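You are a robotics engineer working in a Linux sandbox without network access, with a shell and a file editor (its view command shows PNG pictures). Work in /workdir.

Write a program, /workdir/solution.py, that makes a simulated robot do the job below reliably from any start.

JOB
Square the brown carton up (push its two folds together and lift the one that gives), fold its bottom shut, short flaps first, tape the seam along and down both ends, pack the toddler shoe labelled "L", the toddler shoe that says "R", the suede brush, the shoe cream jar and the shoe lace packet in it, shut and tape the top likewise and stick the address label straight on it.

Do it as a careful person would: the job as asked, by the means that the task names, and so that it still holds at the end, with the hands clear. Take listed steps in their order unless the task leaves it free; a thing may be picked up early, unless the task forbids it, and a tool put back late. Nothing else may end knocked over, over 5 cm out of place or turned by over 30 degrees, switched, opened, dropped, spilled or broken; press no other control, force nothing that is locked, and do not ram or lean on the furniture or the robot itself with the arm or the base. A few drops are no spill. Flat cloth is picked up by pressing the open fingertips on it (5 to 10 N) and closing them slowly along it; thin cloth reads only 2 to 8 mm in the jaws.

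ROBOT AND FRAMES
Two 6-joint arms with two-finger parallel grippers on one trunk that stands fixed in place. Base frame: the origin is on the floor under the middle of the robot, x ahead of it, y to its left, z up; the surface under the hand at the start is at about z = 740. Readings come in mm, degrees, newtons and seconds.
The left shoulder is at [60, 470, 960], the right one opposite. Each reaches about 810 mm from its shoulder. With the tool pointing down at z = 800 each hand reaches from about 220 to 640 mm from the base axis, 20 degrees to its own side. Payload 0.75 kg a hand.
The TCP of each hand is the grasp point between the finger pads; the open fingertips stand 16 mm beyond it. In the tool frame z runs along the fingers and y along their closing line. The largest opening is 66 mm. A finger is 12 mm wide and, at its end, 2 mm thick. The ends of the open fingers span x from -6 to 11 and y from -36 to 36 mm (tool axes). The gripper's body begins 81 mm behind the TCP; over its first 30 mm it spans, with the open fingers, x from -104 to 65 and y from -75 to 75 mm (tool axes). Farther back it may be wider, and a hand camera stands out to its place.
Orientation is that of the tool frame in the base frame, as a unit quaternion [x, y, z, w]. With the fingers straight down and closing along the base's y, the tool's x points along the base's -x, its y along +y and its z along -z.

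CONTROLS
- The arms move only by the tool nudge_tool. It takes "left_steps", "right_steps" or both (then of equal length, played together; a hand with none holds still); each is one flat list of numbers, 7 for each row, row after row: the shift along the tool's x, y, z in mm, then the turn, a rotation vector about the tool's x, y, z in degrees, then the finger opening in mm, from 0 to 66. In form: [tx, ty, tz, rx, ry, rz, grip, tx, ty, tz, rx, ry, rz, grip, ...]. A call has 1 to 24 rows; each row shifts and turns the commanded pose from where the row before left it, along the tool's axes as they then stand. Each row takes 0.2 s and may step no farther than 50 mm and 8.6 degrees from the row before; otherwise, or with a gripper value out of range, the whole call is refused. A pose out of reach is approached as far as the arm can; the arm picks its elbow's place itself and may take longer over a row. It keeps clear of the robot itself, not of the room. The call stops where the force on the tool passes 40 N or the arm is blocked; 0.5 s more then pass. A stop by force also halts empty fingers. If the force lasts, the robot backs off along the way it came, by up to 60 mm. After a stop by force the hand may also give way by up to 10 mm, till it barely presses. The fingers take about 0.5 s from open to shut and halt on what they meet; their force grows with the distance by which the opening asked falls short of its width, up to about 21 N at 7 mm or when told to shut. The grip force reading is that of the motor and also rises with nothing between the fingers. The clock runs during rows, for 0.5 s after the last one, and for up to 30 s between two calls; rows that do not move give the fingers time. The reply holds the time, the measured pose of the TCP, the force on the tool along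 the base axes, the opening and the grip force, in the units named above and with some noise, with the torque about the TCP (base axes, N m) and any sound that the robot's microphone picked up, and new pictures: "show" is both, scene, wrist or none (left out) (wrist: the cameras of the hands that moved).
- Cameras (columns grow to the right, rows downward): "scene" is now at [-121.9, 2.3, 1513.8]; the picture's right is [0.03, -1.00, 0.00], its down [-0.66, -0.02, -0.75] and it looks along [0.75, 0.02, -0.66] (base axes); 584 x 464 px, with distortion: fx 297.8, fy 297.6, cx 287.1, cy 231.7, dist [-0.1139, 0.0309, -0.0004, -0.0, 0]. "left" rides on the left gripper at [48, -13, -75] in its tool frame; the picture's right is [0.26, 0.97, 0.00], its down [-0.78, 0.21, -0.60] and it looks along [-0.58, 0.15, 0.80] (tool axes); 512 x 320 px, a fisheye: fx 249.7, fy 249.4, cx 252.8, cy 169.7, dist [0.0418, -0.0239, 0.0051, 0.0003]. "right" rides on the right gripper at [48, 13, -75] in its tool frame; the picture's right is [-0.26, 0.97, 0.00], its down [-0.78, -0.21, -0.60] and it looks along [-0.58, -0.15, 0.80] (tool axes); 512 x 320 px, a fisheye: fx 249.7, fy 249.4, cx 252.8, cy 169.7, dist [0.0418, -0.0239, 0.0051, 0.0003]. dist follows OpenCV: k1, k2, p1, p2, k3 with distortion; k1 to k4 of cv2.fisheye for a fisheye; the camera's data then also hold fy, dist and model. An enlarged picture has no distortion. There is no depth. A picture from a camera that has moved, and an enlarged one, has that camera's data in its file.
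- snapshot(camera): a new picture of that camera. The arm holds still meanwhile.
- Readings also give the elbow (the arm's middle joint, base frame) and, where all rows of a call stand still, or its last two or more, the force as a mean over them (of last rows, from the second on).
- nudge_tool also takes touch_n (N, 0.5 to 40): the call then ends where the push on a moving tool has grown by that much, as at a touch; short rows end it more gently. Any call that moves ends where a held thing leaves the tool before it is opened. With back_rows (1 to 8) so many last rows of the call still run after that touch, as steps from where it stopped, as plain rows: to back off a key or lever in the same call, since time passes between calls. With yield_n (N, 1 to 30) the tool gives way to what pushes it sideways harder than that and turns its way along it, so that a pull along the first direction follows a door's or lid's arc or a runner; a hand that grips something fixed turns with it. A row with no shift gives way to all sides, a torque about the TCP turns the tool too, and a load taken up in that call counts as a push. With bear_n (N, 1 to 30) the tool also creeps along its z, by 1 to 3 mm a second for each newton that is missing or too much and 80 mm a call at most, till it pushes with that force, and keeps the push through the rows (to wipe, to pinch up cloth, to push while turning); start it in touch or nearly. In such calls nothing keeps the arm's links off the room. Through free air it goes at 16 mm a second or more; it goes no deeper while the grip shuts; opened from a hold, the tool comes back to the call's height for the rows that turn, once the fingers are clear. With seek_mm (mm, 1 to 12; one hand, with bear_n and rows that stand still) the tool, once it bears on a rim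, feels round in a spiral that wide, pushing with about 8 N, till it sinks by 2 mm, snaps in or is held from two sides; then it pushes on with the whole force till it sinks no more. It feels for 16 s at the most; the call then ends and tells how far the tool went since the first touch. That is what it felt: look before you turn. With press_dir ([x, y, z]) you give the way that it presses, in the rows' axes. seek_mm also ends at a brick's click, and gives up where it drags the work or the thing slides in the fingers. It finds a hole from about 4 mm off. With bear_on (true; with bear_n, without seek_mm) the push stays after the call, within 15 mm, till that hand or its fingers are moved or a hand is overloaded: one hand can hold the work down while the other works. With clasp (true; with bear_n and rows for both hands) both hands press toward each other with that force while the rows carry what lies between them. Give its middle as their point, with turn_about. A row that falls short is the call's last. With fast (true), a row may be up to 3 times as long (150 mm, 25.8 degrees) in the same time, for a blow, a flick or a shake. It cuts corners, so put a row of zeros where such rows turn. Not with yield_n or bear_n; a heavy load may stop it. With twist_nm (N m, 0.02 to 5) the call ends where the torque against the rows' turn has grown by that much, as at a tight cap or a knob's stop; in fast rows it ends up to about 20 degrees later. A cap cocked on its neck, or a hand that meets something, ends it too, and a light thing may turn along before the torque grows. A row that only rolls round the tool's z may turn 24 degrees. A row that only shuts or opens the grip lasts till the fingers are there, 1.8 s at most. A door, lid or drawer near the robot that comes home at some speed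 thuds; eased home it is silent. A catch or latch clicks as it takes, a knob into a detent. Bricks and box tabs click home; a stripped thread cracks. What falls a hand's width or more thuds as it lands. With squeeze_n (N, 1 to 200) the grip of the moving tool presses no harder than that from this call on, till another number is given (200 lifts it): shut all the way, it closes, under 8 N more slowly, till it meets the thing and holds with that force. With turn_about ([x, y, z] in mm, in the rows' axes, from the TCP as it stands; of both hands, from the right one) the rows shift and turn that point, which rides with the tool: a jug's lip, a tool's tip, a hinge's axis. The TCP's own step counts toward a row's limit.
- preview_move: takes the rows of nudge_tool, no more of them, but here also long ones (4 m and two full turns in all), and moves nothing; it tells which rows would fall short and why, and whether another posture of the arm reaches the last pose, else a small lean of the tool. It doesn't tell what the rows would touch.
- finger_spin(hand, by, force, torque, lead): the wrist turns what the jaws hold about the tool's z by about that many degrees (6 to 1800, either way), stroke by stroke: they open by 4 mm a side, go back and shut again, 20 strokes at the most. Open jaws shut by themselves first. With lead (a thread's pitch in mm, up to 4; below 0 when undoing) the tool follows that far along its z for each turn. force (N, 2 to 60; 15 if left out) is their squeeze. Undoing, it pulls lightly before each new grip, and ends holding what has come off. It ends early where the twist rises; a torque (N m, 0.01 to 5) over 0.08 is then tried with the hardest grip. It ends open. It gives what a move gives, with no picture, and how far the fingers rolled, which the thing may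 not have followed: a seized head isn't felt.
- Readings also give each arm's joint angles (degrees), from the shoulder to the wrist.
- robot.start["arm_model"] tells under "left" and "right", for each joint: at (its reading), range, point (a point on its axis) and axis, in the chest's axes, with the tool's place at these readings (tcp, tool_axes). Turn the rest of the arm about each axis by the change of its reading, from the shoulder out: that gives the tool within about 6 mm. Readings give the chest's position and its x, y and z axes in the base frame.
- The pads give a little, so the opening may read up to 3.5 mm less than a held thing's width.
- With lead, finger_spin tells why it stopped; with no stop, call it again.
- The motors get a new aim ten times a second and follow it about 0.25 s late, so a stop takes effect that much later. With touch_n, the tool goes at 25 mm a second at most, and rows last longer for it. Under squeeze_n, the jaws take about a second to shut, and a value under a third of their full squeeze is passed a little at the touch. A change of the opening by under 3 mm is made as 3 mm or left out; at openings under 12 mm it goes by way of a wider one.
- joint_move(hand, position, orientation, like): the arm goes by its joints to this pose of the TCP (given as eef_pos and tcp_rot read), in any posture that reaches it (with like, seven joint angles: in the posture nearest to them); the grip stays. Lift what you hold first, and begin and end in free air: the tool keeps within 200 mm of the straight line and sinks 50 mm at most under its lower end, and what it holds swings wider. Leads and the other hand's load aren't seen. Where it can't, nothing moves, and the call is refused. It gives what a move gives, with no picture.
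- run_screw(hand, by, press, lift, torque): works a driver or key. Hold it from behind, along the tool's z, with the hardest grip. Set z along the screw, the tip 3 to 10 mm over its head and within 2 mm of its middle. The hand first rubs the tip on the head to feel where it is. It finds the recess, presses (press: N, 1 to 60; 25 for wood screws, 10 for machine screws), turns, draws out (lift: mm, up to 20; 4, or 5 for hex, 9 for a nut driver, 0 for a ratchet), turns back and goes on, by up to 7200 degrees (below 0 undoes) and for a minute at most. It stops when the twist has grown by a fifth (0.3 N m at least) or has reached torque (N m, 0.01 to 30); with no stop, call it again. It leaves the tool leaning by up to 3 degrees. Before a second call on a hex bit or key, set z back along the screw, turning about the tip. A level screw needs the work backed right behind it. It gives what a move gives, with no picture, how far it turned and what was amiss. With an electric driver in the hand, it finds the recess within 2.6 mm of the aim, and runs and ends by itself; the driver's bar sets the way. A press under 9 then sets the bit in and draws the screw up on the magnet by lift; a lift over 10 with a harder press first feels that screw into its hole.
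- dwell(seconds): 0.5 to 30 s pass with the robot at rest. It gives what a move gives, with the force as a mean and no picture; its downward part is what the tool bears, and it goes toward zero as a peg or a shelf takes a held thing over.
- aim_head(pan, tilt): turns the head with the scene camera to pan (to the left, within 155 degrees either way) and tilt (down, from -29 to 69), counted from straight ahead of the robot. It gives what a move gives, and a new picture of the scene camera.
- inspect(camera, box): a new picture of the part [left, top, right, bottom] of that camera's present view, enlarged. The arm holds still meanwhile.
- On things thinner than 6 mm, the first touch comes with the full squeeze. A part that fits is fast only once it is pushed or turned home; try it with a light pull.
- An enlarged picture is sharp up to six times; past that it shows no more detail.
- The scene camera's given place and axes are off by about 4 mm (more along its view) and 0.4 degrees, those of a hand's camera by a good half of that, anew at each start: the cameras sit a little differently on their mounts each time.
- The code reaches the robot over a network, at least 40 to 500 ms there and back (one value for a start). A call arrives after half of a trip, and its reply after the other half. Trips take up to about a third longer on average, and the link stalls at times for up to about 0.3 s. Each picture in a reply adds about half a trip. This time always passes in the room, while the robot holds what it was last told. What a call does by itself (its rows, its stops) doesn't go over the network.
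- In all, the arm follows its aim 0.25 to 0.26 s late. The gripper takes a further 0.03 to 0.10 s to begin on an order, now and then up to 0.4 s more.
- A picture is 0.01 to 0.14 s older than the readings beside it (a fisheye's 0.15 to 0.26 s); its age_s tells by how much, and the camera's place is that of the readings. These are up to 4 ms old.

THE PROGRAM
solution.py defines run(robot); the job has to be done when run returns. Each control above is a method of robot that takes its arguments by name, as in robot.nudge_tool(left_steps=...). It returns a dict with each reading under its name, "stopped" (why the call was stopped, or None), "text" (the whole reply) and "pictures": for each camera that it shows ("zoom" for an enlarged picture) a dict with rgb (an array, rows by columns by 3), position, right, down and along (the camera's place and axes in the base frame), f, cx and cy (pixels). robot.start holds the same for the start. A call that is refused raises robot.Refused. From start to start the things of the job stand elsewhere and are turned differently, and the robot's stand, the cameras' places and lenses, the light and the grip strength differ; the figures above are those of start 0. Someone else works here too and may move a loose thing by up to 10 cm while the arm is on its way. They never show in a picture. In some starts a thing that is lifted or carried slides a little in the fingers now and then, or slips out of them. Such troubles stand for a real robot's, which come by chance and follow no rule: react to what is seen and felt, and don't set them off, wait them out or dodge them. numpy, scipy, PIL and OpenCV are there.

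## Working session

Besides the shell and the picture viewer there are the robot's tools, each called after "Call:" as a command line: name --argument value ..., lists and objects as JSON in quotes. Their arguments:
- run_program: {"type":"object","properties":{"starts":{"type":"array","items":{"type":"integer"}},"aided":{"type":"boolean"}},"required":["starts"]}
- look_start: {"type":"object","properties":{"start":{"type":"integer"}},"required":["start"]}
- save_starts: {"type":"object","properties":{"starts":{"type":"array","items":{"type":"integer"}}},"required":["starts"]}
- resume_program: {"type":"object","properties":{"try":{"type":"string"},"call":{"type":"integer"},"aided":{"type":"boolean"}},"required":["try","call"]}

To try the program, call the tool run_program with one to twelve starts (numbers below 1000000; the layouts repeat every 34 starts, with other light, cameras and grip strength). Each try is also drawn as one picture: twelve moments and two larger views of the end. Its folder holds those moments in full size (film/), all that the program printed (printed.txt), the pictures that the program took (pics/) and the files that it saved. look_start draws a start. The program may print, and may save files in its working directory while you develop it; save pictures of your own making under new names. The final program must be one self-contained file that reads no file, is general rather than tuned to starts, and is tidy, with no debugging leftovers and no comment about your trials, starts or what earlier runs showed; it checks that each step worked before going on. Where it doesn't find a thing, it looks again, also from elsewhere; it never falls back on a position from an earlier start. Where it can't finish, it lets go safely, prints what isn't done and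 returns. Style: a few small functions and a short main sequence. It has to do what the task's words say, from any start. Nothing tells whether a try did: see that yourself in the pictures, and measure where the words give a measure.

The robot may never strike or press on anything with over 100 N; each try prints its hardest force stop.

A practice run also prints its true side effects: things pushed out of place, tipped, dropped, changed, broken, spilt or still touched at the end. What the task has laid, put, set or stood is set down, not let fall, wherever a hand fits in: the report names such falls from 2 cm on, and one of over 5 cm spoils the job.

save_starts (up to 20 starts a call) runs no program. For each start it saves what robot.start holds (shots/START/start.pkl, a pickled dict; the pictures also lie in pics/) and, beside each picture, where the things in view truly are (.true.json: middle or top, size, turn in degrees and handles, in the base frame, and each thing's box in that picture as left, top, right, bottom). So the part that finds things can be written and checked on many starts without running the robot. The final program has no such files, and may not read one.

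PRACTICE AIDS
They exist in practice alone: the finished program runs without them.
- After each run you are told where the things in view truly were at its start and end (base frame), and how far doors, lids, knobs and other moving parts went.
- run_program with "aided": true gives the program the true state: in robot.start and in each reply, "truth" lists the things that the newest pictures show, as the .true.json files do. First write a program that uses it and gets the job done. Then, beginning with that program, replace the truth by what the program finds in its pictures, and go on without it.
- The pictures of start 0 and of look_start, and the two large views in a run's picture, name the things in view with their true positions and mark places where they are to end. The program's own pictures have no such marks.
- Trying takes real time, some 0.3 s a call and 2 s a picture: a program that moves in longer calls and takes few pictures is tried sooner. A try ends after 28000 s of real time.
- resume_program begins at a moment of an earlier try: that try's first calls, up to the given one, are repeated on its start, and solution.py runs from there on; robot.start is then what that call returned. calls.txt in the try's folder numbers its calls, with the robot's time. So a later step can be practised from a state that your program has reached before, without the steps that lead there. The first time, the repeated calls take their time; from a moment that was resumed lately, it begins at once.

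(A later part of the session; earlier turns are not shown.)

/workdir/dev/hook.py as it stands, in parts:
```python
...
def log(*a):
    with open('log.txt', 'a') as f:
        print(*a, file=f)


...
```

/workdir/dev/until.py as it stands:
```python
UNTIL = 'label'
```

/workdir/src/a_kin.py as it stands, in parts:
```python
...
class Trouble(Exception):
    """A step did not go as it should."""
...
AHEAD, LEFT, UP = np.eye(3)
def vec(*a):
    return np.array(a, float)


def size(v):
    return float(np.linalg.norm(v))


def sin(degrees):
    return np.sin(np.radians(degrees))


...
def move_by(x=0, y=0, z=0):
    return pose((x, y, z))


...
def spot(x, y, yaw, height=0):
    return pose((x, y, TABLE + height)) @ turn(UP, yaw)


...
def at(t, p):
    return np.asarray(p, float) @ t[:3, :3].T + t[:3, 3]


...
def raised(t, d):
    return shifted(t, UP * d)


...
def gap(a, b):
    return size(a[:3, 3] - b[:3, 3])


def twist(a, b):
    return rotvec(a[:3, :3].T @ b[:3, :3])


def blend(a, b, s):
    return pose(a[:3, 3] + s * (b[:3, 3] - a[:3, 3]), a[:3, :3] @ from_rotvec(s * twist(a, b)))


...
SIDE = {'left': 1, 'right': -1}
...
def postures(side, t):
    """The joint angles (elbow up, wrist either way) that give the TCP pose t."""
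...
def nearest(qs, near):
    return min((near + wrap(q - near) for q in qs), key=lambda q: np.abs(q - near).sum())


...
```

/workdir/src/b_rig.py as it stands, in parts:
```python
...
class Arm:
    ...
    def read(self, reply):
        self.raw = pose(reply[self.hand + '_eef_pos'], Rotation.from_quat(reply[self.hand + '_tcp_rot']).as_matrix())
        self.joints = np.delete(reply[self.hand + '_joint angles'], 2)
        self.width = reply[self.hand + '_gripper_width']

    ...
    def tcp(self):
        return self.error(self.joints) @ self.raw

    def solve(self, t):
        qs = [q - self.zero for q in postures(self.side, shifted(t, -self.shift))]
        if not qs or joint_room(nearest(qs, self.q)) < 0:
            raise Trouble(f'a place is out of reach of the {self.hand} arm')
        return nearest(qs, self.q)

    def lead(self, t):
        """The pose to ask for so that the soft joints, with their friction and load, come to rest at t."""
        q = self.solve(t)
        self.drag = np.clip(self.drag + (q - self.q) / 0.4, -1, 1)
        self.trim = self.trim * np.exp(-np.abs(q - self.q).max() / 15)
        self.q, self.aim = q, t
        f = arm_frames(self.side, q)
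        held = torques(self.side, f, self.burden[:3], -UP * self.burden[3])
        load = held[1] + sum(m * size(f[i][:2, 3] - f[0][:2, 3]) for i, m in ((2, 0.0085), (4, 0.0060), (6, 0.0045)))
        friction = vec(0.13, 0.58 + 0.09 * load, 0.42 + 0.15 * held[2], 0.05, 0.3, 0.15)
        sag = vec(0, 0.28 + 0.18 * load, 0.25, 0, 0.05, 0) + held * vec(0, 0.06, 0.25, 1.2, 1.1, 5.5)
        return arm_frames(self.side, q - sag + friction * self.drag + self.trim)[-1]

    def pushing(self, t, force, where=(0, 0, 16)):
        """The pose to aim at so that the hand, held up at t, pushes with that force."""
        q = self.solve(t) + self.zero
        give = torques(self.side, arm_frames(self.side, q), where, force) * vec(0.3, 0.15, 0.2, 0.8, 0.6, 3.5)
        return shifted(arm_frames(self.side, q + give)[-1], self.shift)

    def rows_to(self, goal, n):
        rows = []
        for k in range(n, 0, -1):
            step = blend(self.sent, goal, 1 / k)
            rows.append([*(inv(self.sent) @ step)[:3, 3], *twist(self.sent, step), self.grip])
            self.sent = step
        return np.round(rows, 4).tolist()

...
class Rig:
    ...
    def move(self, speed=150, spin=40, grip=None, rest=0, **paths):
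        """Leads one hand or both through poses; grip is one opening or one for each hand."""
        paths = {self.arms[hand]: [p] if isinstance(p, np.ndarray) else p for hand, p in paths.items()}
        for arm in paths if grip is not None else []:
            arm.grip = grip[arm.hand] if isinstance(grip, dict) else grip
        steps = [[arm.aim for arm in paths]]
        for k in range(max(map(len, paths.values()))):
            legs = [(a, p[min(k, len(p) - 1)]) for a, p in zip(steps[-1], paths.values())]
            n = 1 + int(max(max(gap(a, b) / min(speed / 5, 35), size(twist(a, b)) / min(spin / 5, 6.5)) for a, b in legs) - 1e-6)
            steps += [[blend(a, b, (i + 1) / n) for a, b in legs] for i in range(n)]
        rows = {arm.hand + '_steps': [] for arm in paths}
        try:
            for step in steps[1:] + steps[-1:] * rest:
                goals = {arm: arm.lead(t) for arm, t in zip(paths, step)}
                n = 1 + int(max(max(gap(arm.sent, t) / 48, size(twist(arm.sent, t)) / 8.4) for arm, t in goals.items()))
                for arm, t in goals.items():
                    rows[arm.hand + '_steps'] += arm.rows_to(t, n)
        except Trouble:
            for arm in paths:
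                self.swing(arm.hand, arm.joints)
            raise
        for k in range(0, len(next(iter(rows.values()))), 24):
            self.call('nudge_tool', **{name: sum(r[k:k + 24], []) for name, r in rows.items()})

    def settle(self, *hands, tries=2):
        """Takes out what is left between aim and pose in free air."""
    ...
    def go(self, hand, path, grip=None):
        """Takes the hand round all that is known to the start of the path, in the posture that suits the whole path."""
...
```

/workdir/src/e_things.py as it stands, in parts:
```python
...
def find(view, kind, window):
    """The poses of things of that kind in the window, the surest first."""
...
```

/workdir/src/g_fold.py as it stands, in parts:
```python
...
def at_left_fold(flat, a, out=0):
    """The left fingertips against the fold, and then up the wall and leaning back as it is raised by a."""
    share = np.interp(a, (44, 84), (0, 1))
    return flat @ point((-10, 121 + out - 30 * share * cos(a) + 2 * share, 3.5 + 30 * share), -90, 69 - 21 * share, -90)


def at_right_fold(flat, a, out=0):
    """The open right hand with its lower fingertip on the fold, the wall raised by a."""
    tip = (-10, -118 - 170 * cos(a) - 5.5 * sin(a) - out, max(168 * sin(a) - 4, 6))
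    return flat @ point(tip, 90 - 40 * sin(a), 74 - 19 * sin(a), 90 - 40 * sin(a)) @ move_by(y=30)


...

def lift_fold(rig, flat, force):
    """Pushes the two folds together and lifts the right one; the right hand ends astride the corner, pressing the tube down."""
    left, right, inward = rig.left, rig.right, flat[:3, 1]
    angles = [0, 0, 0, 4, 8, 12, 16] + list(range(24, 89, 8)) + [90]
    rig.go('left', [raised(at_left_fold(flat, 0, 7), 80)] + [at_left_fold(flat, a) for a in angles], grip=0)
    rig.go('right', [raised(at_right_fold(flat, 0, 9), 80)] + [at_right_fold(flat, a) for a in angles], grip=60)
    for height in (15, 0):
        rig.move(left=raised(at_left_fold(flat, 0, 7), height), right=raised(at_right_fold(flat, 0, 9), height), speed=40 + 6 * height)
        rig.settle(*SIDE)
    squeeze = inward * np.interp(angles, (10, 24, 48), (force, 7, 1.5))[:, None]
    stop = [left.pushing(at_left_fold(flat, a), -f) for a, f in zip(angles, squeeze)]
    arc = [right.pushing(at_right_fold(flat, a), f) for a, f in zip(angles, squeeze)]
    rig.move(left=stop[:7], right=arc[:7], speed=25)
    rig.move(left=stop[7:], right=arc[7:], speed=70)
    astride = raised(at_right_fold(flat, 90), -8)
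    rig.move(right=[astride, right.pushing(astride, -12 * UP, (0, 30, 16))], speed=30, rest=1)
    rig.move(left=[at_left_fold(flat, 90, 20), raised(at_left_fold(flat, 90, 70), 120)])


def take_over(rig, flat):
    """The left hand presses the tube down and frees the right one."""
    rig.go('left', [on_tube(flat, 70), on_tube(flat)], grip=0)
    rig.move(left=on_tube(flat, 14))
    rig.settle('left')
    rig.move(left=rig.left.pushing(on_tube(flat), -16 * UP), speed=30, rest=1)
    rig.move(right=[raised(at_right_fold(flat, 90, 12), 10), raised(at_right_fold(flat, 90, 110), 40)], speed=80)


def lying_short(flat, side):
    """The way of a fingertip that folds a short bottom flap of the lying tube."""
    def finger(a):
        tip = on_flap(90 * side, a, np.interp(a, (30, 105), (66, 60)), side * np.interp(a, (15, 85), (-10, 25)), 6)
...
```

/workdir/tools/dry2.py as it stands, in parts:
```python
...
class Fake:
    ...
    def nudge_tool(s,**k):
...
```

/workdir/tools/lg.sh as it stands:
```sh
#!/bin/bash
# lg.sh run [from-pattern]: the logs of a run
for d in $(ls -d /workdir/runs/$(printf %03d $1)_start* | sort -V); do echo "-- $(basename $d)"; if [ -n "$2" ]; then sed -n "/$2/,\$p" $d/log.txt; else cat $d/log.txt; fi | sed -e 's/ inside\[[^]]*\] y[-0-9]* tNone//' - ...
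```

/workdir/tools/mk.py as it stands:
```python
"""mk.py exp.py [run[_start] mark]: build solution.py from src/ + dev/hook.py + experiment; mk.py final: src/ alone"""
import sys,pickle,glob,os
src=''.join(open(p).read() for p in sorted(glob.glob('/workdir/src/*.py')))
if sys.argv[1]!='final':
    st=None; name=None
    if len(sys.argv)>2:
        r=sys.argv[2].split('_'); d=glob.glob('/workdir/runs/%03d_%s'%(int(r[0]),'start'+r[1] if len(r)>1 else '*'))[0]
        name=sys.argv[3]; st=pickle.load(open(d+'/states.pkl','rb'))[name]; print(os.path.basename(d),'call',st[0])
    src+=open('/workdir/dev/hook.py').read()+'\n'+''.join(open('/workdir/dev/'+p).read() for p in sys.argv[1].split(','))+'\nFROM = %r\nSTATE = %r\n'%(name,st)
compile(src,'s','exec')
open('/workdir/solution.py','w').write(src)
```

```bash
cd /workdir && cat > dev/x5.py <<'E'
def dev_main(g):
    a = g.right
    for dz, n in ((-50, 2), (-50, 5), (-50, 12), (-50, 24), (-24, 24)):
        d = a.raw[:3, :3].T @ vec(0, 0, dz) / n
        r = g.robot.preview_move(right_steps=[*d, 0, 0, 0, 50] * n)
        log(dz, n, r['text'][:400].replace('\n', ' | '))
    qs = [nearest(postures(-1, raised(a.raw, -z)), a.joints).round(1) for z in range(0, 51, 5)]
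    log(np.array(qs))
    d = a.raw[:3, :3].T @ vec(0, 0, -50) / 12
    r = g.robot.nudge_tool(right_steps=[*d, 0, 0, 0, 50] * 12); log(r['time_s'], r['right_eef_pos'], r['right_joint angles'], r['stopped'], r['text'][r['text'].find('right_elbow'):][:400])
E
python3 tools/mk.py x5.py
```

```text
(no output)
```

Call:
resume_program --try "071_start6" --call 138

```text
start 6: the program ran to its end; ended at 254 s after 6 calls; force stops 0; side effects: pc carton front bottom is still touched; pc carton back bottom is still touched; picture: runs/072_start6/film.png
truly, at the start (base frame, mm): brown carton middle [395.0, 34.0, 742.0], turned -105.0 degrees; toddler shoe middle [336.0, 232.0, 762.0], turned -6.0 degrees; brown carton inside top [352.0, 46.0, 828.0], turned -105.0 degrees; toddler shoe middle [511.0, 263.0, 762.0], turned 8.0 degrees; suede brush middle [564.0, 72.0, 754.0], turned 70.0 degrees; shoe cream jar middle [409.0, 382.0, 759.0], turned -106.0 degrees; shoe lace packet middle [690.0, 264.0, 751.0], turned 150.0 degrees; address label middle [557.0, -560.0, 815.0], turned -104.0 degrees; brown carton back bottom flap middle [261.0, -106.0, 752.0], turned to 0.0 degrees (shut 90.0, open 0.0); brown carton left bottom flap middle [317.0, 91.0, 749.0], turned to 0.0 degrees (shut 90.0, open 0.0); brown carton left wall middle [404.0, 68.0, 749.0], turned to 2.0 degrees (shut 90.0, open 0.0); brown carton back wall middle [352.0, -130.0, 752.0], turned to 178.0 degrees (shut 90.0, open 0.0); brown carton front bottom flap middle [304.0, 58.0, 742.0], turned to 0.0 degrees (shut 90.0, open 0.0); brown carton left top flap middle [491.0, 45.0, 749.0], turned to 0.0 degrees (shut 90.0, open 0.0); brown carton back top flap middle [442.0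, -154.0, 752.0], turned to 0.0 degrees (shut 90.0, open 0.0); brown carton front top flap middle [486.0, 11.0, 742.0], turned to 0.0 degrees (shut 90.0, open 0.0)
truly, at the end (base frame, mm): brown carton middle [320.0, -84.0, 876.0], turned -32.0 degrees; toddler shoe middle [336.0, 232.0, 762.0], turned -6.0 degrees; brown carton inside top [367.0, -11.0, 921.0], turned -32.0 degrees; toddler shoe middle [511.0, 263.0, 762.0], turned 8.0 degrees; suede brush middle [564.0, 72.0, 754.0], turned 70.0 degrees; shoe cream jar middle [409.0, 382.0, 759.0], turned -106.0 degrees; shoe lace packet middle [690.0, 264.0, 751.0], turned 150.0 degrees; address label middle [557.0, -560.0, 815.0], turned -104.0 degrees; brown carton left bottom flap middle [302.0, 28.0, 923.0], turned to 90.0 degrees (shut 90.0, open 0.0); brown carton front bottom flap middle [343.0, -48.0, 927.0], turned to 90.3 degrees (shut 90.0, open 0.0); brown carton back bottom flap middle [395.0, 22.0, 927.0], turned to 90.2 degrees (shut 90.0, open 0.0); brown carton left wall middle [266.0, 53.0, 876.0], turned to 87.7 degrees (shut 90.0, open 0.0); red tape gun middle [443.0, -360.0, 769.0], turned 16.0 degrees; brown carton back wall middle [419.0, 59.0, 876.0], turned to 92.3 degrees (shut 90.0, open 0.0); brown carton left top flap middle [266.0, 53.0, 786.0], turned to 0.0 degrees (shut 90.0, open 0.0); brown carton front top flap middle [321.0, -84.0, 783.0], turned to 1.3 degrees (shut 90.0, open 0.0)
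truly, parts that move: brown carton back bottom flap turns from 90 (shut) to 0 (open) degrees: 0 at the start, -2.5 to 90.2 on the way, 90.2 at the end; brown carton left bottom flap turns from 90 (shut) to 0 (open) degrees: 0 at the start, 0 to 118.4 on the way, 90 at the end; brown carton left wall turns from 90 (shut) to 0 (open) degrees: 2 at the start, 2 to 91.9 on the way, 87.7 at the end; brown carton back wall turns from 90 (shut) to 0 (open) degrees: 178 at the start, 88.1 to 178 on the way, 92.3 at the end; brown carton front bottom flap turns from 90 (shut) to 0 (open) degrees: 0 at the start, -2 to 90.3 on the way, 90.3 at the end; brown carton left top flap turns from 90 (shut) to 0 (open) degrees: 0 at the start, 0 to 0 on the way, 0 at the end; brown carton back top flap turns from 90 (shut) to 0 (open) degrees: 0 at the start, -0.2 to 5.8 on the way, 1.8 at the end; brown carton front top flap turns from 90 (shut) to 0 (open) degrees: 0 at the start, -2.9 to 3.2 on the way, 1.3 at the end
```

```bash
cd /workdir && cat runs/072_start6/log.txt | cut -c1-420
```

```text
-50 2 every row is in reach
-50 5 every row is in reach
-50 12 every row is in reach
-50 24 every row is in reach
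-24 24 every row is in reach
[[   8.8   -6.5  148.  -128.2   -5.4  -49. ]
 [   8.8   -5.5  148.3 -114.7   -4.6  -62.6]
 [   8.8   -4.4  148.6  -97.4   -4.3  -79.9]
 [   8.8   -3.2  148.9  -78.6   -4.3  -98.7]
 [   8.8   -2.1  149.1  -62.    -4.8 -115.5]
 [   8.8   -0.9  149.3  -49.2   -5.6 -128.3]
 [   8.8    0.3  149.5  -39.9   -6.6 -137.6]
 [   8.8    1.5  149.7 -213.3    7.7   35.7]
 [   8.8    2.8  149.9 -208.4    8.9   30.7]
 [   8.8    4.1  150.  -204.6   10.2   27. ]
 [   8.8    5.3  150.1 -201.8   11.5   24. ]]
253.6 [381.3, -407.8, 816.4] [8.4, 5.6, 0.0, 149.9, -21.9, -11.3, -156.5] None right_elbow: [147.9, -457.0, 1252.9]
right joints allow a turn about the tool's z of: [330.0, -20.0]
chest position: [-0.3, 0.0, 960.0]
chest axes: [[1.0, 0.0, 0.0002], [0.0, 1.0, -0.0001], [-0.0002, 0.0001, 1.0]]
head pan, tilt: [0.1, 52.0]
== end call 6 t 253.6 real 162 cpu 0
```

```bash
cd /workdir && python3 - <<'E'
import re
p='src/b_rig.py'; s=open(p).read()
old=s[s.index("        rows = {arm.hand + '_steps': [] for arm in paths}\n"):s.index("        except Trouble:\n            for arm in paths:\n                self.swing")]
new='''        rows, steps = {arm.hand + '_steps': [] for arm in paths}, steps[1:] + steps[-1:] * rest
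        try:
            while steps:
                if any(arm.whirls(t) for arm, t in zip(paths, steps[0])):
                    steps.insert(0, [blend(arm.aim, t, 0.5) for arm, t in zip(paths, steps[0])])
                    continue
                goals = {arm: arm.lead(t) for arm, t in zip(paths, steps.pop(0))}
                n = 1 + int(max(max(gap(arm.sent, t) / 48, size(twist(arm.sent, t)) / 8.4) for arm, t in goals.items()))
                for arm, t in goals.items():
                    rows[arm.hand + '_steps'] += arm.rows_to(t, n)
'''
s=s.replace(old,new)
s=s.replace('''    def lead(self, t):''','''    def whirls(self, t):
        """Whether the step to t turns a joint too far for one row, as it does near a straight wrist."""
        return np.abs(self.solve(t) - self.q).max() > 16 and gap(self.aim, t) + size(twist(self.aim, t)) > 0.5

    def lead(self, t):''')
open(p,'w').write(s)
p='src/g_fold.py'; s=open(p).read()
s=s.replace("3.5 + 30 * share), -90, 69 - 21 * share, -90)","30 * share), -90, 66 - 18 * share, -90)")
s=s.replace("max(168 * sin(a) - 4, 6))","max(168 * sin(a) - 4, 9.5))")
old=s[s.index("def lift_fold"):s.index("def take_over")]
new='''def lift_fold(rig, flat, force):
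    """Pushes the two folds together and lifts the right one; the right hand ends astride the corner, pressing the tube down.

    The left fingertips stand on the table, for the carton only gives if they meet its lower layer."""
    left, right, inward, flat = rig.left, rig.right, flat[:3, 1], flat @ move_by(y=4)
    angles = [0, 0, 4, 8, 12, 16] + list(range(24, 89, 8)) + [90]
    rig.go('left', [raised(at_left_fold(flat, 0), 80)] + [at_left_fold(flat, a) for a in angles], grip=0)
    rig.go('right', [raised(at_right_fold(flat, 0, 13), 80)] + [at_right_fold(flat, a) for a in angles], grip=60)
    rig.move(left=raised(at_left_fold(flat, 0), 15), right=raised(at_right_fold(flat, 0, 13), 15))
    rig.settle(*SIDE)
    rig.move(left=raised(at_left_fold(flat, 0), -3), right=at_right_fold(flat, 0, 13), speed=35, rest=1)
    table = left.tcp[2, 3] - left.aim[2, 3] - 3.5
    rig.settle('right')
    squeeze = inward * np.interp(angles, (10, 24, 48), (force, 7, 1.5))[:, None] * (np.arange(len(angles)) > 0)[:, None]
    stop = [left.pushing(raised(at_left_fold(flat, a), table), -f) for a, f in zip(angles, squeeze)]
    arc = [right.pushing(at_right_fold(flat, a), f) for a, f in zip(angles, squeeze)]
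    apart = lambda: size(at(left.tcp, (0, 0, 16)) - at(right.tcp, (0, -30, 16)))
    rig.move(left=stop[:2], right=arc[:2], speed=25)
    flat_span = apart()
    rig.move(left=stop[2:8], right=arc[2:8], speed=35)
    log('   span', flat_span, apart(), table)
    if apart() > flat_span - 7:
        rig.move(left=stop[7::-1], right=arc[7::-1] + [at_right_fold(flat, 0, 13)], speed=50)
        raise Trouble('the folds do not give')
    rig.move(left=stop[8:], right=arc[8:], speed=70)
    astride = raised(at_right_fold(flat, 90), -8)
    rig.move(right=[astride, right.pushing(astride, -12 * UP, (0, 30, 16))], speed=30, rest=1)
    rig.move(left=[at_left_fold(flat, 90, 20), raised(at_left_fold(flat, 90, 70), 120)])


'''
s=s.replace(old,new)
open(p,'w').write(s)
E
cat > /tmp/a.py <<'E'
exec(open('/workdir/tools/u.py').read())
F=spot(400,0,0)
t=at_right_fold(F,0); print(at(t,(0,-30,16)),at(t,(0,30,16)))
E
python3 /tmp/a.py; python3 tools/mk.py t.py,until.py
```

```text
[ 390.  -288.   749.5] [ 390.  -230.3  766. ]
```

Call:
run_program --starts '[12,27,6,17]' --aided true

```text
start 12: the program ran to its end; ended at 818 s after 425 calls; force stops 0; side effects: pc label is still touched; pc carton front top is still touched; shoe lace packet was let fall 3 cm into its place; picture: runs/073_start12/film.png
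truly, at the start (base frame, mm): brown carton middle [441.0, 100.0, 742.0], turned -90.0 degrees; toddler shoe middle [371.0, 385.0, 762.0], turned 0.0 degrees; brown carton inside top [396.0, 100.0, 828.0], turned -90.0 degrees; toddler shoe middle [669.0, 396.0, 762.0], turned -71.0 degrees; suede brush middle [504.0, 267.0, 754.0], turned -34.0 degrees; shoe cream jar middle [558.0, 453.0, 759.0], turned -73.0 degrees; shoe lace packet middle [606.0, 263.0, 751.0], turned -88.0 degrees; address label middle [511.0, -450.0, 815.0], turned -90.0 degrees; brown carton back bottom flap middle [347.0, -70.0, 752.0], turned to 0.0 degrees (shut 90.0, open 0.0); brown carton back wall middle [441.0, -70.0, 752.0], turned to 178.0 degrees (shut 90.0, open 0.0); brown carton front bottom flap middle [347.0, 100.0, 742.0], turned to 0.0 degrees (shut 90.0, open 0.0); brown carton back top flap middle [535.0, -70.0, 752.0], turned to 0.0 degrees (shut 90.0, open 0.0); brown carton left bottom flap middle [351.0, 135.0, 749.0], turned to 0.0 degrees (shut 90.0, open 0.0); brown carton left wall middle [441.0, 135.0, 749.0], turned to 2.0 degrees (shut 90.0, open 0.0); red tape gun middle [455.0, -298.0, 769.0], turned 5.0 degrees; brown carton front top flap middle [535.0, 100.0, 742.0], turned to 0.0 degrees (shut 90.0, open 0.0)
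truly, at the end (base frame, mm): brown carton middle [350.0, -96.0, 792.0], turned 153.0 degrees; shoe lace packet middle [362.0, 55.0, 758.0], turned 155.0 degrees; address label middle [400.0, -75.0, 853.0], turned -117.0 degrees; brown carton front top flap middle [370.0, -57.0, 843.0], turned to 90.1 degrees (shut 90.0, open 0.0); brown carton right top flap middle [317.0, 20.0, 839.0], turned to 90.0 degrees (shut 90.0, open 0.0); brown carton left top flap middle [456.0, -54.0, 839.0], turned to 90.0 degrees (shut 90.0, open 0.0); brown carton back top flap middle [404.0, 23.0, 843.0], turned to 90.2 degrees (shut 90.0, open 0.0); brown carton right wall middle [278.0, 39.0, 792.0], turned to 87.7 degrees (shut 90.0, open 0.0); brown carton left wall middle [495.0, -72.0, 792.0], turned to 87.7 degrees (shut 90.0, open 0.0); brown carton back wall middle [423.0, 62.0, 792.0], turned to 92.3 degrees (shut 90.0, open 0.0); red tape gun middle [466.0, -297.0, 769.0], turned 3.0 degrees; carton leaflet middle [785.0, 0.0, 873.0], turned -90.0 degrees; label feeder middle [537.0, -450.0, 777.0], turned -90.0 degrees
truly, parts that move: brown carton back bottom flap turns from 90 (shut) to 0 (open) degrees: 0 at the start, -2.3 to 90.3 on the way, 90 at the end; brown carton back wall turns from 90 (shut) to 0 (open) degrees: 178 at the start, 88 to 178 on the way, 92.3 at the end; brown carton front bottom flap turns from 90 (shut) to 0 (open) degrees: 0 at the start, -2.3 to 90.3 on the way, 90 at the end; brown carton back top flap turns from 90 (shut) to 0 (open) degrees: 0 at the start, -1.5 to 90.3 on the way, 90.2 at the end; brown carton left bottom flap turns from 90 (shut) to 0 (open) degrees: 0 at the start, 0 to 119.2 on the way, 89.7 at the end; brown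 carton left wall turns from 90 (shut) to 0 (open) degrees: 2 at the start, 2 to 92 on the way, 87.7 at the end; brown carton front top flap turns from 90 (shut) to 0 (open) degrees: 0 at the start, -1.9 to 90.3 on the way, 90.1 at the end; brown carton left top flap turns from 90 (shut) to 0 (open) degrees: 0 at the start, 0 to 122 on the way, 90 at the end

start 27: the program ran to its end; ended at 197 s after 95 calls; force stops 1, the hardest at 40 N; side effects: pc carton back bottom is still touched; pc carton front bottom is still touched; picture: runs/073_start27/film.png
truly, at the start (base frame, mm): brown carton middle [290.0, 147.0, 742.0], turned -79.0 degrees; toddler shoe middle [334.0, 442.0, 762.0], turned 8.0 degrees; brown carton inside top [246.0, 138.0, 828.0], turned -79.0 degrees; toddler shoe middle [390.0, 352.0, 762.0], turned 10.0 degrees; suede brush middle [433.0, 541.0, 754.0], turned -50.0 degrees; shoe cream jar middle [569.0, 262.0, 759.0], turned 17.0 degrees; shoe lace packet middle [618.0, 419.0, 751.0], turned 128.0 degrees; address label middle [556.0, -433.0, 815.0], turned -81.0 degrees; brown carton back wall middle [323.0, -20.0, 752.0], turned to 178.0 degrees (shut 90.0, open 0.0); brown carton back top flap middle [415.0, -2.0, 752.0], turned to 0.0 degrees (shut 90.0, open 0.0); brown carton back bottom flap middle [231.0, -38.0, 752.0], turned to 0.0 degrees (shut 90.0, open 0.0); brown carton front top flap middle [382.0, 165.0, 742.0], turned to 0.0 degrees (shut 90.0, open 0.0); brown carton left wall middle [283.0, 181.0, 749.0], turned to 2.0 degrees (shut 90.0, open 0.0); brown carton left top flap middle [371.0, 199.0, 749.0], turned to 0.0 degrees (shut 90.0, open 0.0); brown carton front bottom flap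 middle [198.0, 129.0, 742.0], turned to 0.0 degrees (shut 90.0, open 0.0); red tape gun middle [418.0, -230.0, 769.0], turned 12.0 degrees
truly, at the end (base frame, mm): brown carton middle [320.0, -29.0, 866.0], turned -29.0 degrees; toddler shoe middle [334.0, 442.0, 762.0], turned 8.0 degrees; brown carton inside top [355.0, 33.0, 933.0], turned -29.0 degrees; toddler shoe middle [390.0, 352.0, 762.0], turned 10.0 degrees; suede brush middle [433.0, 541.0, 754.0], turned -50.0 degrees; shoe cream jar middle [569.0, 262.0, 759.0], turned 17.0 degrees; shoe lace packet middle [618.0, 419.0, 751.0], turned 128.0 degrees; address label middle [556.0, -433.0, 815.0], turned -81.0 degrees; brown carton back bottom flap middle [433.0, 77.0, 1004.0], turned to -17.5 degrees (shut 90.0, open 0.0); brown carton front bottom flap middle [302.0, -62.0, 951.0], turned to -17.3 degrees (shut 90.0, open 0.0); brown carton back wall middle [439.0, 89.0, 912.0], turned to 106.3 degrees (shut 90.0, open 0.0); brown carton right bottom flap middle [452.0, -24.0, 962.0], turned to 51.2 degrees (shut 90.0, open 0.0); brown carton left bottom flap middle [287.0, 48.0, 958.0], turned to 50.7 degrees (shut 90.0, open 0.0); brown carton right wall middle [486.0, -29.0, 888.0], turned to 73.7 degrees (shut 90.0, open 0.0); brown carton back top flap middle [451.0, 112.0, 822.0], turned to 0.0 degrees (shut 90.0, open 0.0); brown carton left wall middle [273.0, 89.0, 890.0], turned to 73.7 degrees (shut 90.0, open 0.0)
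truly, parts that move: brown carton back wall turns from 90 (shut) to 0 (open) degrees: 178 at the start, 88.1 to 178 on the way, 106.3 at the end; brown carton back top flap turns from 90 (shut) to 0 (open) degrees: 0 at the start, 0 to 0 on the way, 0 at the end; brown carton back bottom flap turns from 90 (shut) to 0 (open) degrees: 0 at the start, -17.7 to 0 on the way, -17.5 at the end; brown carton front top flap turns from 90 (shut) to 0 (open) degrees: 0 at the start, 0 to 0.1 on the way, 0.1 at the end; brown carton left wall turns from 90 (shut) to 0 (open) degrees: 2 at the start, 2 to 91.9 on the way, 73.7 at the end; brown carton left top flap turns from 90 (shut) to 0 (open) degrees: 0 at the start, 0 to 0 on the way, 0 at the end; brown carton front bottom flap turns from 90 (shut) to 0 (open) degrees: 0 at the start, -17.4 to 1.6 on the way, -17.3 at the end; brown carton left bottom flap turns from 90 (shut) to 0 (open) degrees: 0 at the start, -1.3 to 92.9 on the way, 50.7 at the end

start 6: the program ran to its end; ended at 253 s after 139 calls; force stops 0; side effects: pc carton front bottom is still touched; pc gun is still touched; pc carton back bottom is still touched; picture: runs/073_start6/film.png
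truly, at the start (base frame, mm): brown carton middle [395.0, 34.0, 742.0], turned -105.0 degrees; toddler shoe middle [336.0, 232.0, 762.0], turned -6.0 degrees; brown carton inside top [352.0, 46.0, 828.0], turned -105.0 degrees; toddler shoe middle [511.0, 263.0, 762.0], turned 8.0 degrees; suede brush middle [564.0, 72.0, 754.0], turned 70.0 degrees; shoe cream jar middle [409.0, 382.0, 759.0], turned -106.0 degrees; shoe lace packet middle [690.0, 264.0, 751.0], turned 150.0 degrees; address label middle [557.0, -560.0, 815.0], turned -104.0 degrees; brown carton back bottom flap middle [261.0, -106.0, 752.0], turned to 0.0 degrees (shut 90.0, open 0.0); brown carton left bottom flap middle [317.0, 91.0, 749.0], turned to 0.0 degrees (shut 90.0, open 0.0); brown carton left wall middle [404.0, 68.0, 749.0], turned to 2.0 degrees (shut 90.0, open 0.0); brown carton back wall middle [352.0, -130.0, 752.0], turned to 178.0 degrees (shut 90.0, open 0.0); brown carton front bottom flap middle [304.0, 58.0, 742.0], turned to 0.0 degrees (shut 90.0, open 0.0); brown carton left top flap middle [491.0, 45.0, 749.0], turned to 0.0 degrees (shut 90.0, open 0.0); brown carton back top flap middle [442.0, -154.0, 752.0], turned to 0.0 degrees (shut 90.0, open 0.0); brown carton front top flap middle [486.0, 11.0, 742.0], turned to 0.0 degrees (shut 90.0, open 0.0)
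truly, at the end (base frame, mm): brown carton middle [319.0, -88.0, 876.0], turned -32.0 degrees; toddler shoe middle [336.0, 232.0, 762.0], turned -6.0 degrees; brown carton inside top [365.0, -15.0, 921.0], turned -32.0 degrees; toddler shoe middle [511.0, 263.0, 762.0], turned 8.0 degrees; shoe cream jar middle [409.0, 382.0, 759.0], turned -106.0 degrees; address label middle [557.0, -560.0, 815.0], turned -104.0 degrees; brown carton left bottom flap middle [301.0, 24.0, 923.0], turned to 90.0 degrees (shut 90.0, open 0.0); brown carton front bottom flap middle [342.0, -52.0, 927.0], turned to 90.3 degrees (shut 90.0, open 0.0); brown carton back bottom flap middle [394.0, 19.0, 927.0], turned to 90.1 degrees (shut 90.0, open 0.0); red tape gun middle [444.0, -361.0, 769.0], turned 17.0 degrees; brown carton left wall middle [265.0, 49.0, 876.0], turned to 87.7 degrees (shut 90.0, open 0.0); brown carton right bottom flap middle [435.0, -57.0, 923.0], turned to 90.0 degrees (shut 90.0, open 0.0); brown carton back wall middle [417.0, 55.0, 876.0], turned to 92.3 degrees (shut 90.0, open 0.0); brown carton left top flap middle [265.0, 49.0, 786.0], turned to 0.0 degrees (shut 90.0, open 0.0); brown carton front top flap middle [319.0, -87.0, 783.0], turned to 2.0 degrees (shut 90.0, open 0.0); brown carton right wall middle [471.0, -82.0, 876.0], turned to 87.7 degrees (shut 90.0, open 0.0)
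truly, parts that move: brown carton back bottom flap turns from 90 (shut) to 0 (open) degrees: 0 at the start, -2.5 to 90.1 on the way, 90.1 at the end; brown carton left bottom flap turns from 90 (shut) to 0 (open) degrees: 0 at the start, 0 to 117.9 on the way, 90 at the end; brown carton left wall turns from 90 (shut) to 0 (open) degrees: 2 at the start, 2 to 97.5 on the way, 87.7 at the end; brown carton back wall turns from 90 (shut) to 0 (open) degrees: 178 at the start, 82.5 to 178 on the way, 92.3 at the end; brown carton front bottom flap turns from 90 (shut) to 0 (open) degrees: 0 at the start, -1.7 to 90.3 on the way, 90.3 at the end; brown carton left top flap turns from 90 (shut) to 0 (open) degrees: 0 at the start, 0 to 0 on the way, 0 at the end; brown carton back top flap turns from 90 (shut) to 0 (open) degrees: 0 at the start, -0.3 to 3 on the way, 3 at the end; brown carton front top flap turns from 90 (shut) to 0 (open) degrees: 0 at the start, -2.7 to 4.1 on the way, 2 at the end

start 17: the program ran to its end; ended at 237 s after 129 calls; force stops 0; side effects: pc carton front bottom is still touched; pc carton back bottom is still touched; picture: runs/073_start17/film.png
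truly, at the start (base frame, mm): brown carton middle [487.0, 167.0, 742.0], turned -83.0 degrees; toddler shoe middle [471.0, 487.0, 762.0], turned -13.0 degrees; brown carton inside top [442.0, 162.0, 828.0], turned -83.0 degrees; toddler shoe middle [789.0, 499.0, 762.0], turned -165.0 degrees; suede brush middle [712.0, 225.0, 754.0], turned -114.0 degrees; shoe cream jar middle [647.0, 489.0, 759.0], turned 27.0 degrees; shoe lace packet middle [510.0, 348.0, 751.0], turned -4.0 degrees; address label middle [565.0, -377.0, 815.0], turned -82.0 degrees; brown carton back bottom flap middle [415.0, -13.0, 752.0], turned to 0.0 degrees (shut 90.0, open 0.0); brown carton back wall middle [508.0, -1.0, 752.0], turned to 178.0 degrees (shut 90.0, open 0.0); brown carton front bottom flap middle [393.0, 155.0, 742.0], turned to 0.0 degrees (shut 90.0, open 0.0); brown carton left bottom flap middle [393.0, 191.0, 749.0], turned to 0.0 degrees (shut 90.0, open 0.0); brown carton back top flap middle [601.0, 11.0, 752.0], turned to 0.0 degrees (shut 90.0, open 0.0); brown carton left wall middle [482.0, 202.0, 749.0], turned to 2.0 degrees (shut 90.0, open 0.0); red tape gun middle [587.0, -212.0, 769.0], turned -2.0 degrees; brown carton left top flap middle [571.0, 213.0, 749.0], turned to 0.0 degrees (shut 90.0, open 0.0)
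truly, at the end (base frame, mm): brown carton middle [319.0, -45.0, 876.0], turned -42.0 degrees; toddler shoe middle [471.0, 487.0, 762.0], turned -13.0 degrees; brown carton inside top [377.0, 20.0, 921.0], turned -42.0 degrees; toddler shoe middle [789.0, 499.0, 762.0], turned -165.0 degrees; suede brush middle [712.0, 225.0, 754.0], turned -114.0 degrees; shoe cream jar middle [647.0, 489.0, 759.0], turned 27.0 degrees; shoe lace packet middle [510.0, 348.0, 751.0], turned -4.0 degrees; address label middle [565.0, -377.0, 815.0], turned -82.0 degrees; brown carton left bottom flap middle [320.0, 69.0, 923.0], turned to 90.0 degrees (shut 90.0, open 0.0); brown carton front bottom flap middle [348.0, -13.0, 927.0], turned to 90.3 degrees (shut 90.0, open 0.0); brown carton back bottom flap middle [411.0, 48.0, 927.0], turned to 90.1 degrees (shut 90.0, open 0.0); brown carton left wall middle [289.0, 99.0, 876.0], turned to 87.7 degrees (shut 90.0, open 0.0); brown carton right bottom flap middle [439.0, -34.0, 923.0], turned to 90.0 degrees (shut 90.0, open 0.0); brown carton back wall middle [440.0, 80.0, 876.0], turned to 92.3 degrees (shut 90.0, open 0.0); brown carton left top flap middle [289.0, 99.0, 786.0], turned to -0.1 degrees (shut 90.0, open 0.0); brown carton front top flap middle [319.0, -45.0, 783.0], turned to -0.4 degrees (shut 90.0, open 0.0)
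truly, parts that move: brown carton back bottom flap turns from 90 (shut) to 0 (open) degrees: 0 at the start, -10 to 90.1 on the way, 90.1 at the end; brown carton back wall turns from 90 (shut) to 0 (open) degrees: 178 at the start, 88.5 to 178 on the way, 92.3 at the end; brown carton front bottom flap turns from 90 (shut) to 0 (open) degrees: 0 at the start, -9 to 90.3 on the way, 90.3 at the end; brown carton left bottom flap turns from 90 (shut) to 0 (open) degrees: 0 at the start, 0 to 116.4 on the way, 90 at the end; brown carton back top flap turns from 90 (shut) to 0 (open) degrees: 0 at the start, -1 to 2.3 on the way, 2.3 at the end; brown carton left wall turns from 90 (shut) to 0 (open) degrees: 2 at the start, 2 to 91.5 on the way, 87.7 at the end; brown carton left top flap turns from 90 (shut) to 0 (open) degrees: 0 at the start, -0.1 to 0 on the way, -0.1 at the end; brown carton front top flap turns from 90 (shut) to 0 (open) degrees: 0 at the start, -2.2 to 3.4 on the way, -0.4 at the end
```

```bash
cd /workdir && tools/lg.sh 73 placard | grep -v "^  #"
```

```text
-- 073_start6
placard (655 -115 0) high (375 -10 58) flat goal (385 18 0)
== survey call 37 t 55.5
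     T flat Lw=2 [388, 17, 742] y-92 t0
slid (388 17 -2) (385 18 0)
== slide call 46 t 72.9
   span 408.408567985523 399.37944444741134 1.4668822221043456
     T held Lw=91 Rw=91 [391, 18, 742] y-91 t0
== square call 57 t 93.4
     T left short Lb=50 Lw=90 Rw=90 [394, 17, 742] y-92 t0
     T held2 Lb=50 Lw=88 Rw=88 [394, 17, 742] y-92 t0
     T held2 Lb=50 Lw=91 Rw=91 [394, 17, 742] y-92 t0
     T both shorts Lb=50 Lw=86 Rb=50 Rw=86 [396, 19, 742] y-91 t0
== shorts call 80 t 138.1
     T stood Fb=-2 Ft=2 Lb=50 Lw=86 Rb=50 Rw=86 [325, -84, 876] y-32 t90
== stand call 92 t 159.5
     T sunk Lb=68 Lw=88 Rb=88 Rw=88 [323, -85, 876] y-32 t90
     T right long Fb=48 Lb=89 Lw=88 Rb=86 Rw=88 [317, -89, 876] y-33 t90
     T shut Fb=90 Ft=2 Kb=90 Lb=90 Lw=88 Rb=90 [319, -87, 876] y-32 t90
== bottom call 132 t 240.2
FAIL Trouble('a place is out of reach of the right arm') [('dev_main', 1519), ('st_tape1', 1481), ('taping', 1470), ('take_gun', 1084), ('move', 371), ('<genexpr>', 371), ('whirls', 271), ('solve', 266)]
== end call 139 t 252.8
-- 073_start12
placard (710 0 0) high (375 5 62) flat goal (430 90 -5)
== survey call 32 t 53.4
     T flat Lw=2 [436, 93, 742] y-93 t0
slid (436 93 -3) (430 90 -5)
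== slide call 41 t 68.0
   span 407.075087636431 398.9735089402213 0.8475891346661228
     T held Lw=90 Rw=90 [440, 95, 742] y-92 t0
== square call 54 t 92.3
     T left short Lb=51 Lw=90 Rw=90 [444, 94, 742] y-94 t0
     T held2 Lb=51 Lw=88 Rw=88 [444, 94, 742] y-94 t0
     T held2 Lb=51 Lw=91 Rw=91 [444, 94, 742] y-94 t0
     T both shorts Lb=51 Lw=86 Rb=50 Rw=86 [444, 101, 742] y-93 t0
== shorts call 82 t 146.3
     T stood Fb=-2 Lb=51 Lw=86 Rb=50 Rw=86 [336, -72, 876] y-28 t90
== stand call 96 t 172.3
     T sunk Ft=2 Lb=68 Lw=88 Rb=84 Rw=88 [335, -76, 876] y-28 t90
     T right long Fb=47 Lb=89 Lw=88 Rb=85 Rw=88 [324, -77, 876] y-29 t90
     T shut Fb=90 Kb=90 Lb=90 Lw=88 Rb=90 [327, -73, 876] y-28 t90
== bottom call 141 t 265.5
   gun 21.8 [-1.8  0.8 -2. ] [-2.6  0.1 -3.6]
   heard ['None', 'snap, rip, rip, rip', 'snap, rip, rip rip', 'None None', 'None None']
   gun 22.1 [ 5.9 -0.8  2.8] [ 5.6 -6.4  6.9]
   gun back (455 -298 5) (455 -298 5)
     T taped Fb=90 Kb=90 Lb=90 Lw=88 Rb=90 Rw=88 [326, -74, 876] y-29 t90
== tape1 call 183 t 369.4
     T flipped Kb=90 Lw=88 Rw=88 [348, -91, 792] y154 t90
flip (375 -10 62) (386 -13 64)
== flip call 197 t 402.3
     T packing [348, -91, 792] y154 t90
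   shoe (371 385 0) merit 12 9 [('shoe', 11), ('shoe', 5), ('brush', 14), ('jar', 14), ('packet', 8)]
   width 41.6 z off 0.7089385471247169
     T packing [348, -91, 792] y154 t90
   shoe (669 396 -71) merit 6 19 [('shoe', 5), ('brush', 14), ('jar', 14), ('packet', 8)]
   width 40.8 z off -0.09723662686599255
     T packing [349, -92, 793] y154 t90
   brush (504 267 -34) merit 14 0 [('brush', 14), ('jar', 14), ('packet', 8)]
   width 31.7 z off -0.1052237578023778
     T packing [349, -92, 792] y154 t90
   jar (558 453 -73) merit 14 0 [('jar', 14), ('packet', 8)]
   width 48.9 z off 0.926010825470712
     T packing [349, -92, 792] y154 t90
   packet (606 263 -88) merit 9 -5 [('packet', 8)]
   width 38.5 z off 25.42779332569762
     T packed [349, -92, 792] y154 t90
   in box [('shoe', array([ 36., -49., -23.]), 0), ('shoe', array([-28., -47., -23.]), 0), ('brush', array([-62.,  61., -31.]), 0), ('jar', array([ -4.,  50., -26.]), 0), ('packet', array([ 53.,  58., -34.]), 0)]
== pack call 323 t 591.9
     T sunk Fb=90 Lt=70 Lw=88 Rt=66 Rw=88 [349, -92, 792] y154 t90
     T right long Fb=90 Ft=48 Lb=90 Lt=89 Lw=88 Rt=90 [346, -97, 792] y152 t90
     T shut Fb=90 Ft=90 Kb=90 Kt=90 Lt=90 Rt=90 Rw=88 [350, -95, 792] y153 t90
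== top call 365 t 682.6
   gun 21.8 [-3.1  1.1 -2.2] [-3.6  1.7 -4.5]
   heard ['None', 'snap, rip, rip, rip', 'rip, rip, rip, rip None', 'None rip', 'None snap']
   gun 22.4 [ 5.3 -1.   2.8] [ 6.2 -8.2  6.6]
   gun back (460 -298 4) (460 -298 4)
     T taped Ft=90 Kb=90 Kt=90 Lt=90 Lw=88 Rt=90 Rw=88 [350, -96, 792] y153 t90
== tape2 call 408 t 787.1
FAIL Trouble('a place is out of reach of the left arm') [('dev_main', 1519), ('st_label', 1513), ('lay_label', 1224), ('go', 414)]
== end call 425 t 817.8
-- 073_start17
placard (805 50 0) high (375 5 62) flat goal (484 168 7)
== survey call 36 t 54.3
== slide call 36 t 54.3
   span 407.41761302781765 400.07028243026326 0.04712301515962736
     T held Lw=89 Rw=89 [489, 172, 742] y-81 t0
== square call 47 t 77.9
     T left short Lb=49 Lw=88 Rw=88 [495, 172, 742] y-84 t0
     T held2 Lb=49 Lw=87 Rw=87 [495, 172, 742] y-84 t0
     T held2 Lb=49 Lw=90 Rw=90 [495, 172, 742] y-84 t0
     T both shorts Lb=48 Lw=86 Rb=50 Rw=86 [497, 170, 742] y-83 t0
== shorts call 72 t 127.3
     T stood Fb=-4 Kb=-5 Lb=48 Lw=84 Rb=51 Rw=84 [320, -55, 876] y-39 t89
== stand call 87 t 153.0
     T sunk Lb=66 Lw=88 Rb=88 Rw=88 [319, -50, 876] y-42 t90
     T right long Fb=48 Ft=2 Lb=89 Lw=88 Rb=86 Rw=88 [313, -51, 876] y-42 t90
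     T shut Fb=90 Kb=90 Lb=90 Lw=88 Rb=90 [319, -45, 876] y-42 t90
== bottom call 126 t 234.5
FAIL AttributeError("'Rig' object has no attribute 'gun'") [('dev_main', 1519), ('st_tape1', 1481), ('taping', 1469)]
== end call 129 t 237.2
-- 073_start27
placard (640 5 0) high (375 5 62) flat goal (415 155 15)
== survey call 33 t 64.6
     T flat Lw=2 [412, 157, 742] y-75 t0
slid (412 157 15) (415 155 15)
== slide call 42 t 84.5
   span 408.87964863142673 400.2286416401753 -0.5562060748336535
     T held Lw=90 Rw=90 [415, 160, 742] y-75 t0
== square call 57 t 114.8
     T left short Lb=51 Lw=89 Rw=89 [421, 161, 742] y-77 t0
     T held2 Lb=51 Lw=87 Rw=87 [421, 161, 742] y-77 t0
     T held2 Lb=51 Lw=91 Rw=91 [421, 161, 742] y-77 t0
     T both shorts Lb=50 Lw=86 Rb=51 Rw=86 [420, 165, 742] y-76 t0
== shorts call 84 t 174.6
   #95 STOP ['dev_main', 'st_stand', 'stand_up', 'move'] stopped in row 4 (left hand): the force on the tool passed its limit at 40 N
FAIL Trouble('stopped in row 4 (left hand): the force on the tool passed its limit at 40 N) [('dev_main', 1519), ('st_stand', 1461), ('stand_up', 933), ('move', 383), ('call', 355)]
== end call 95 t 196.8
```

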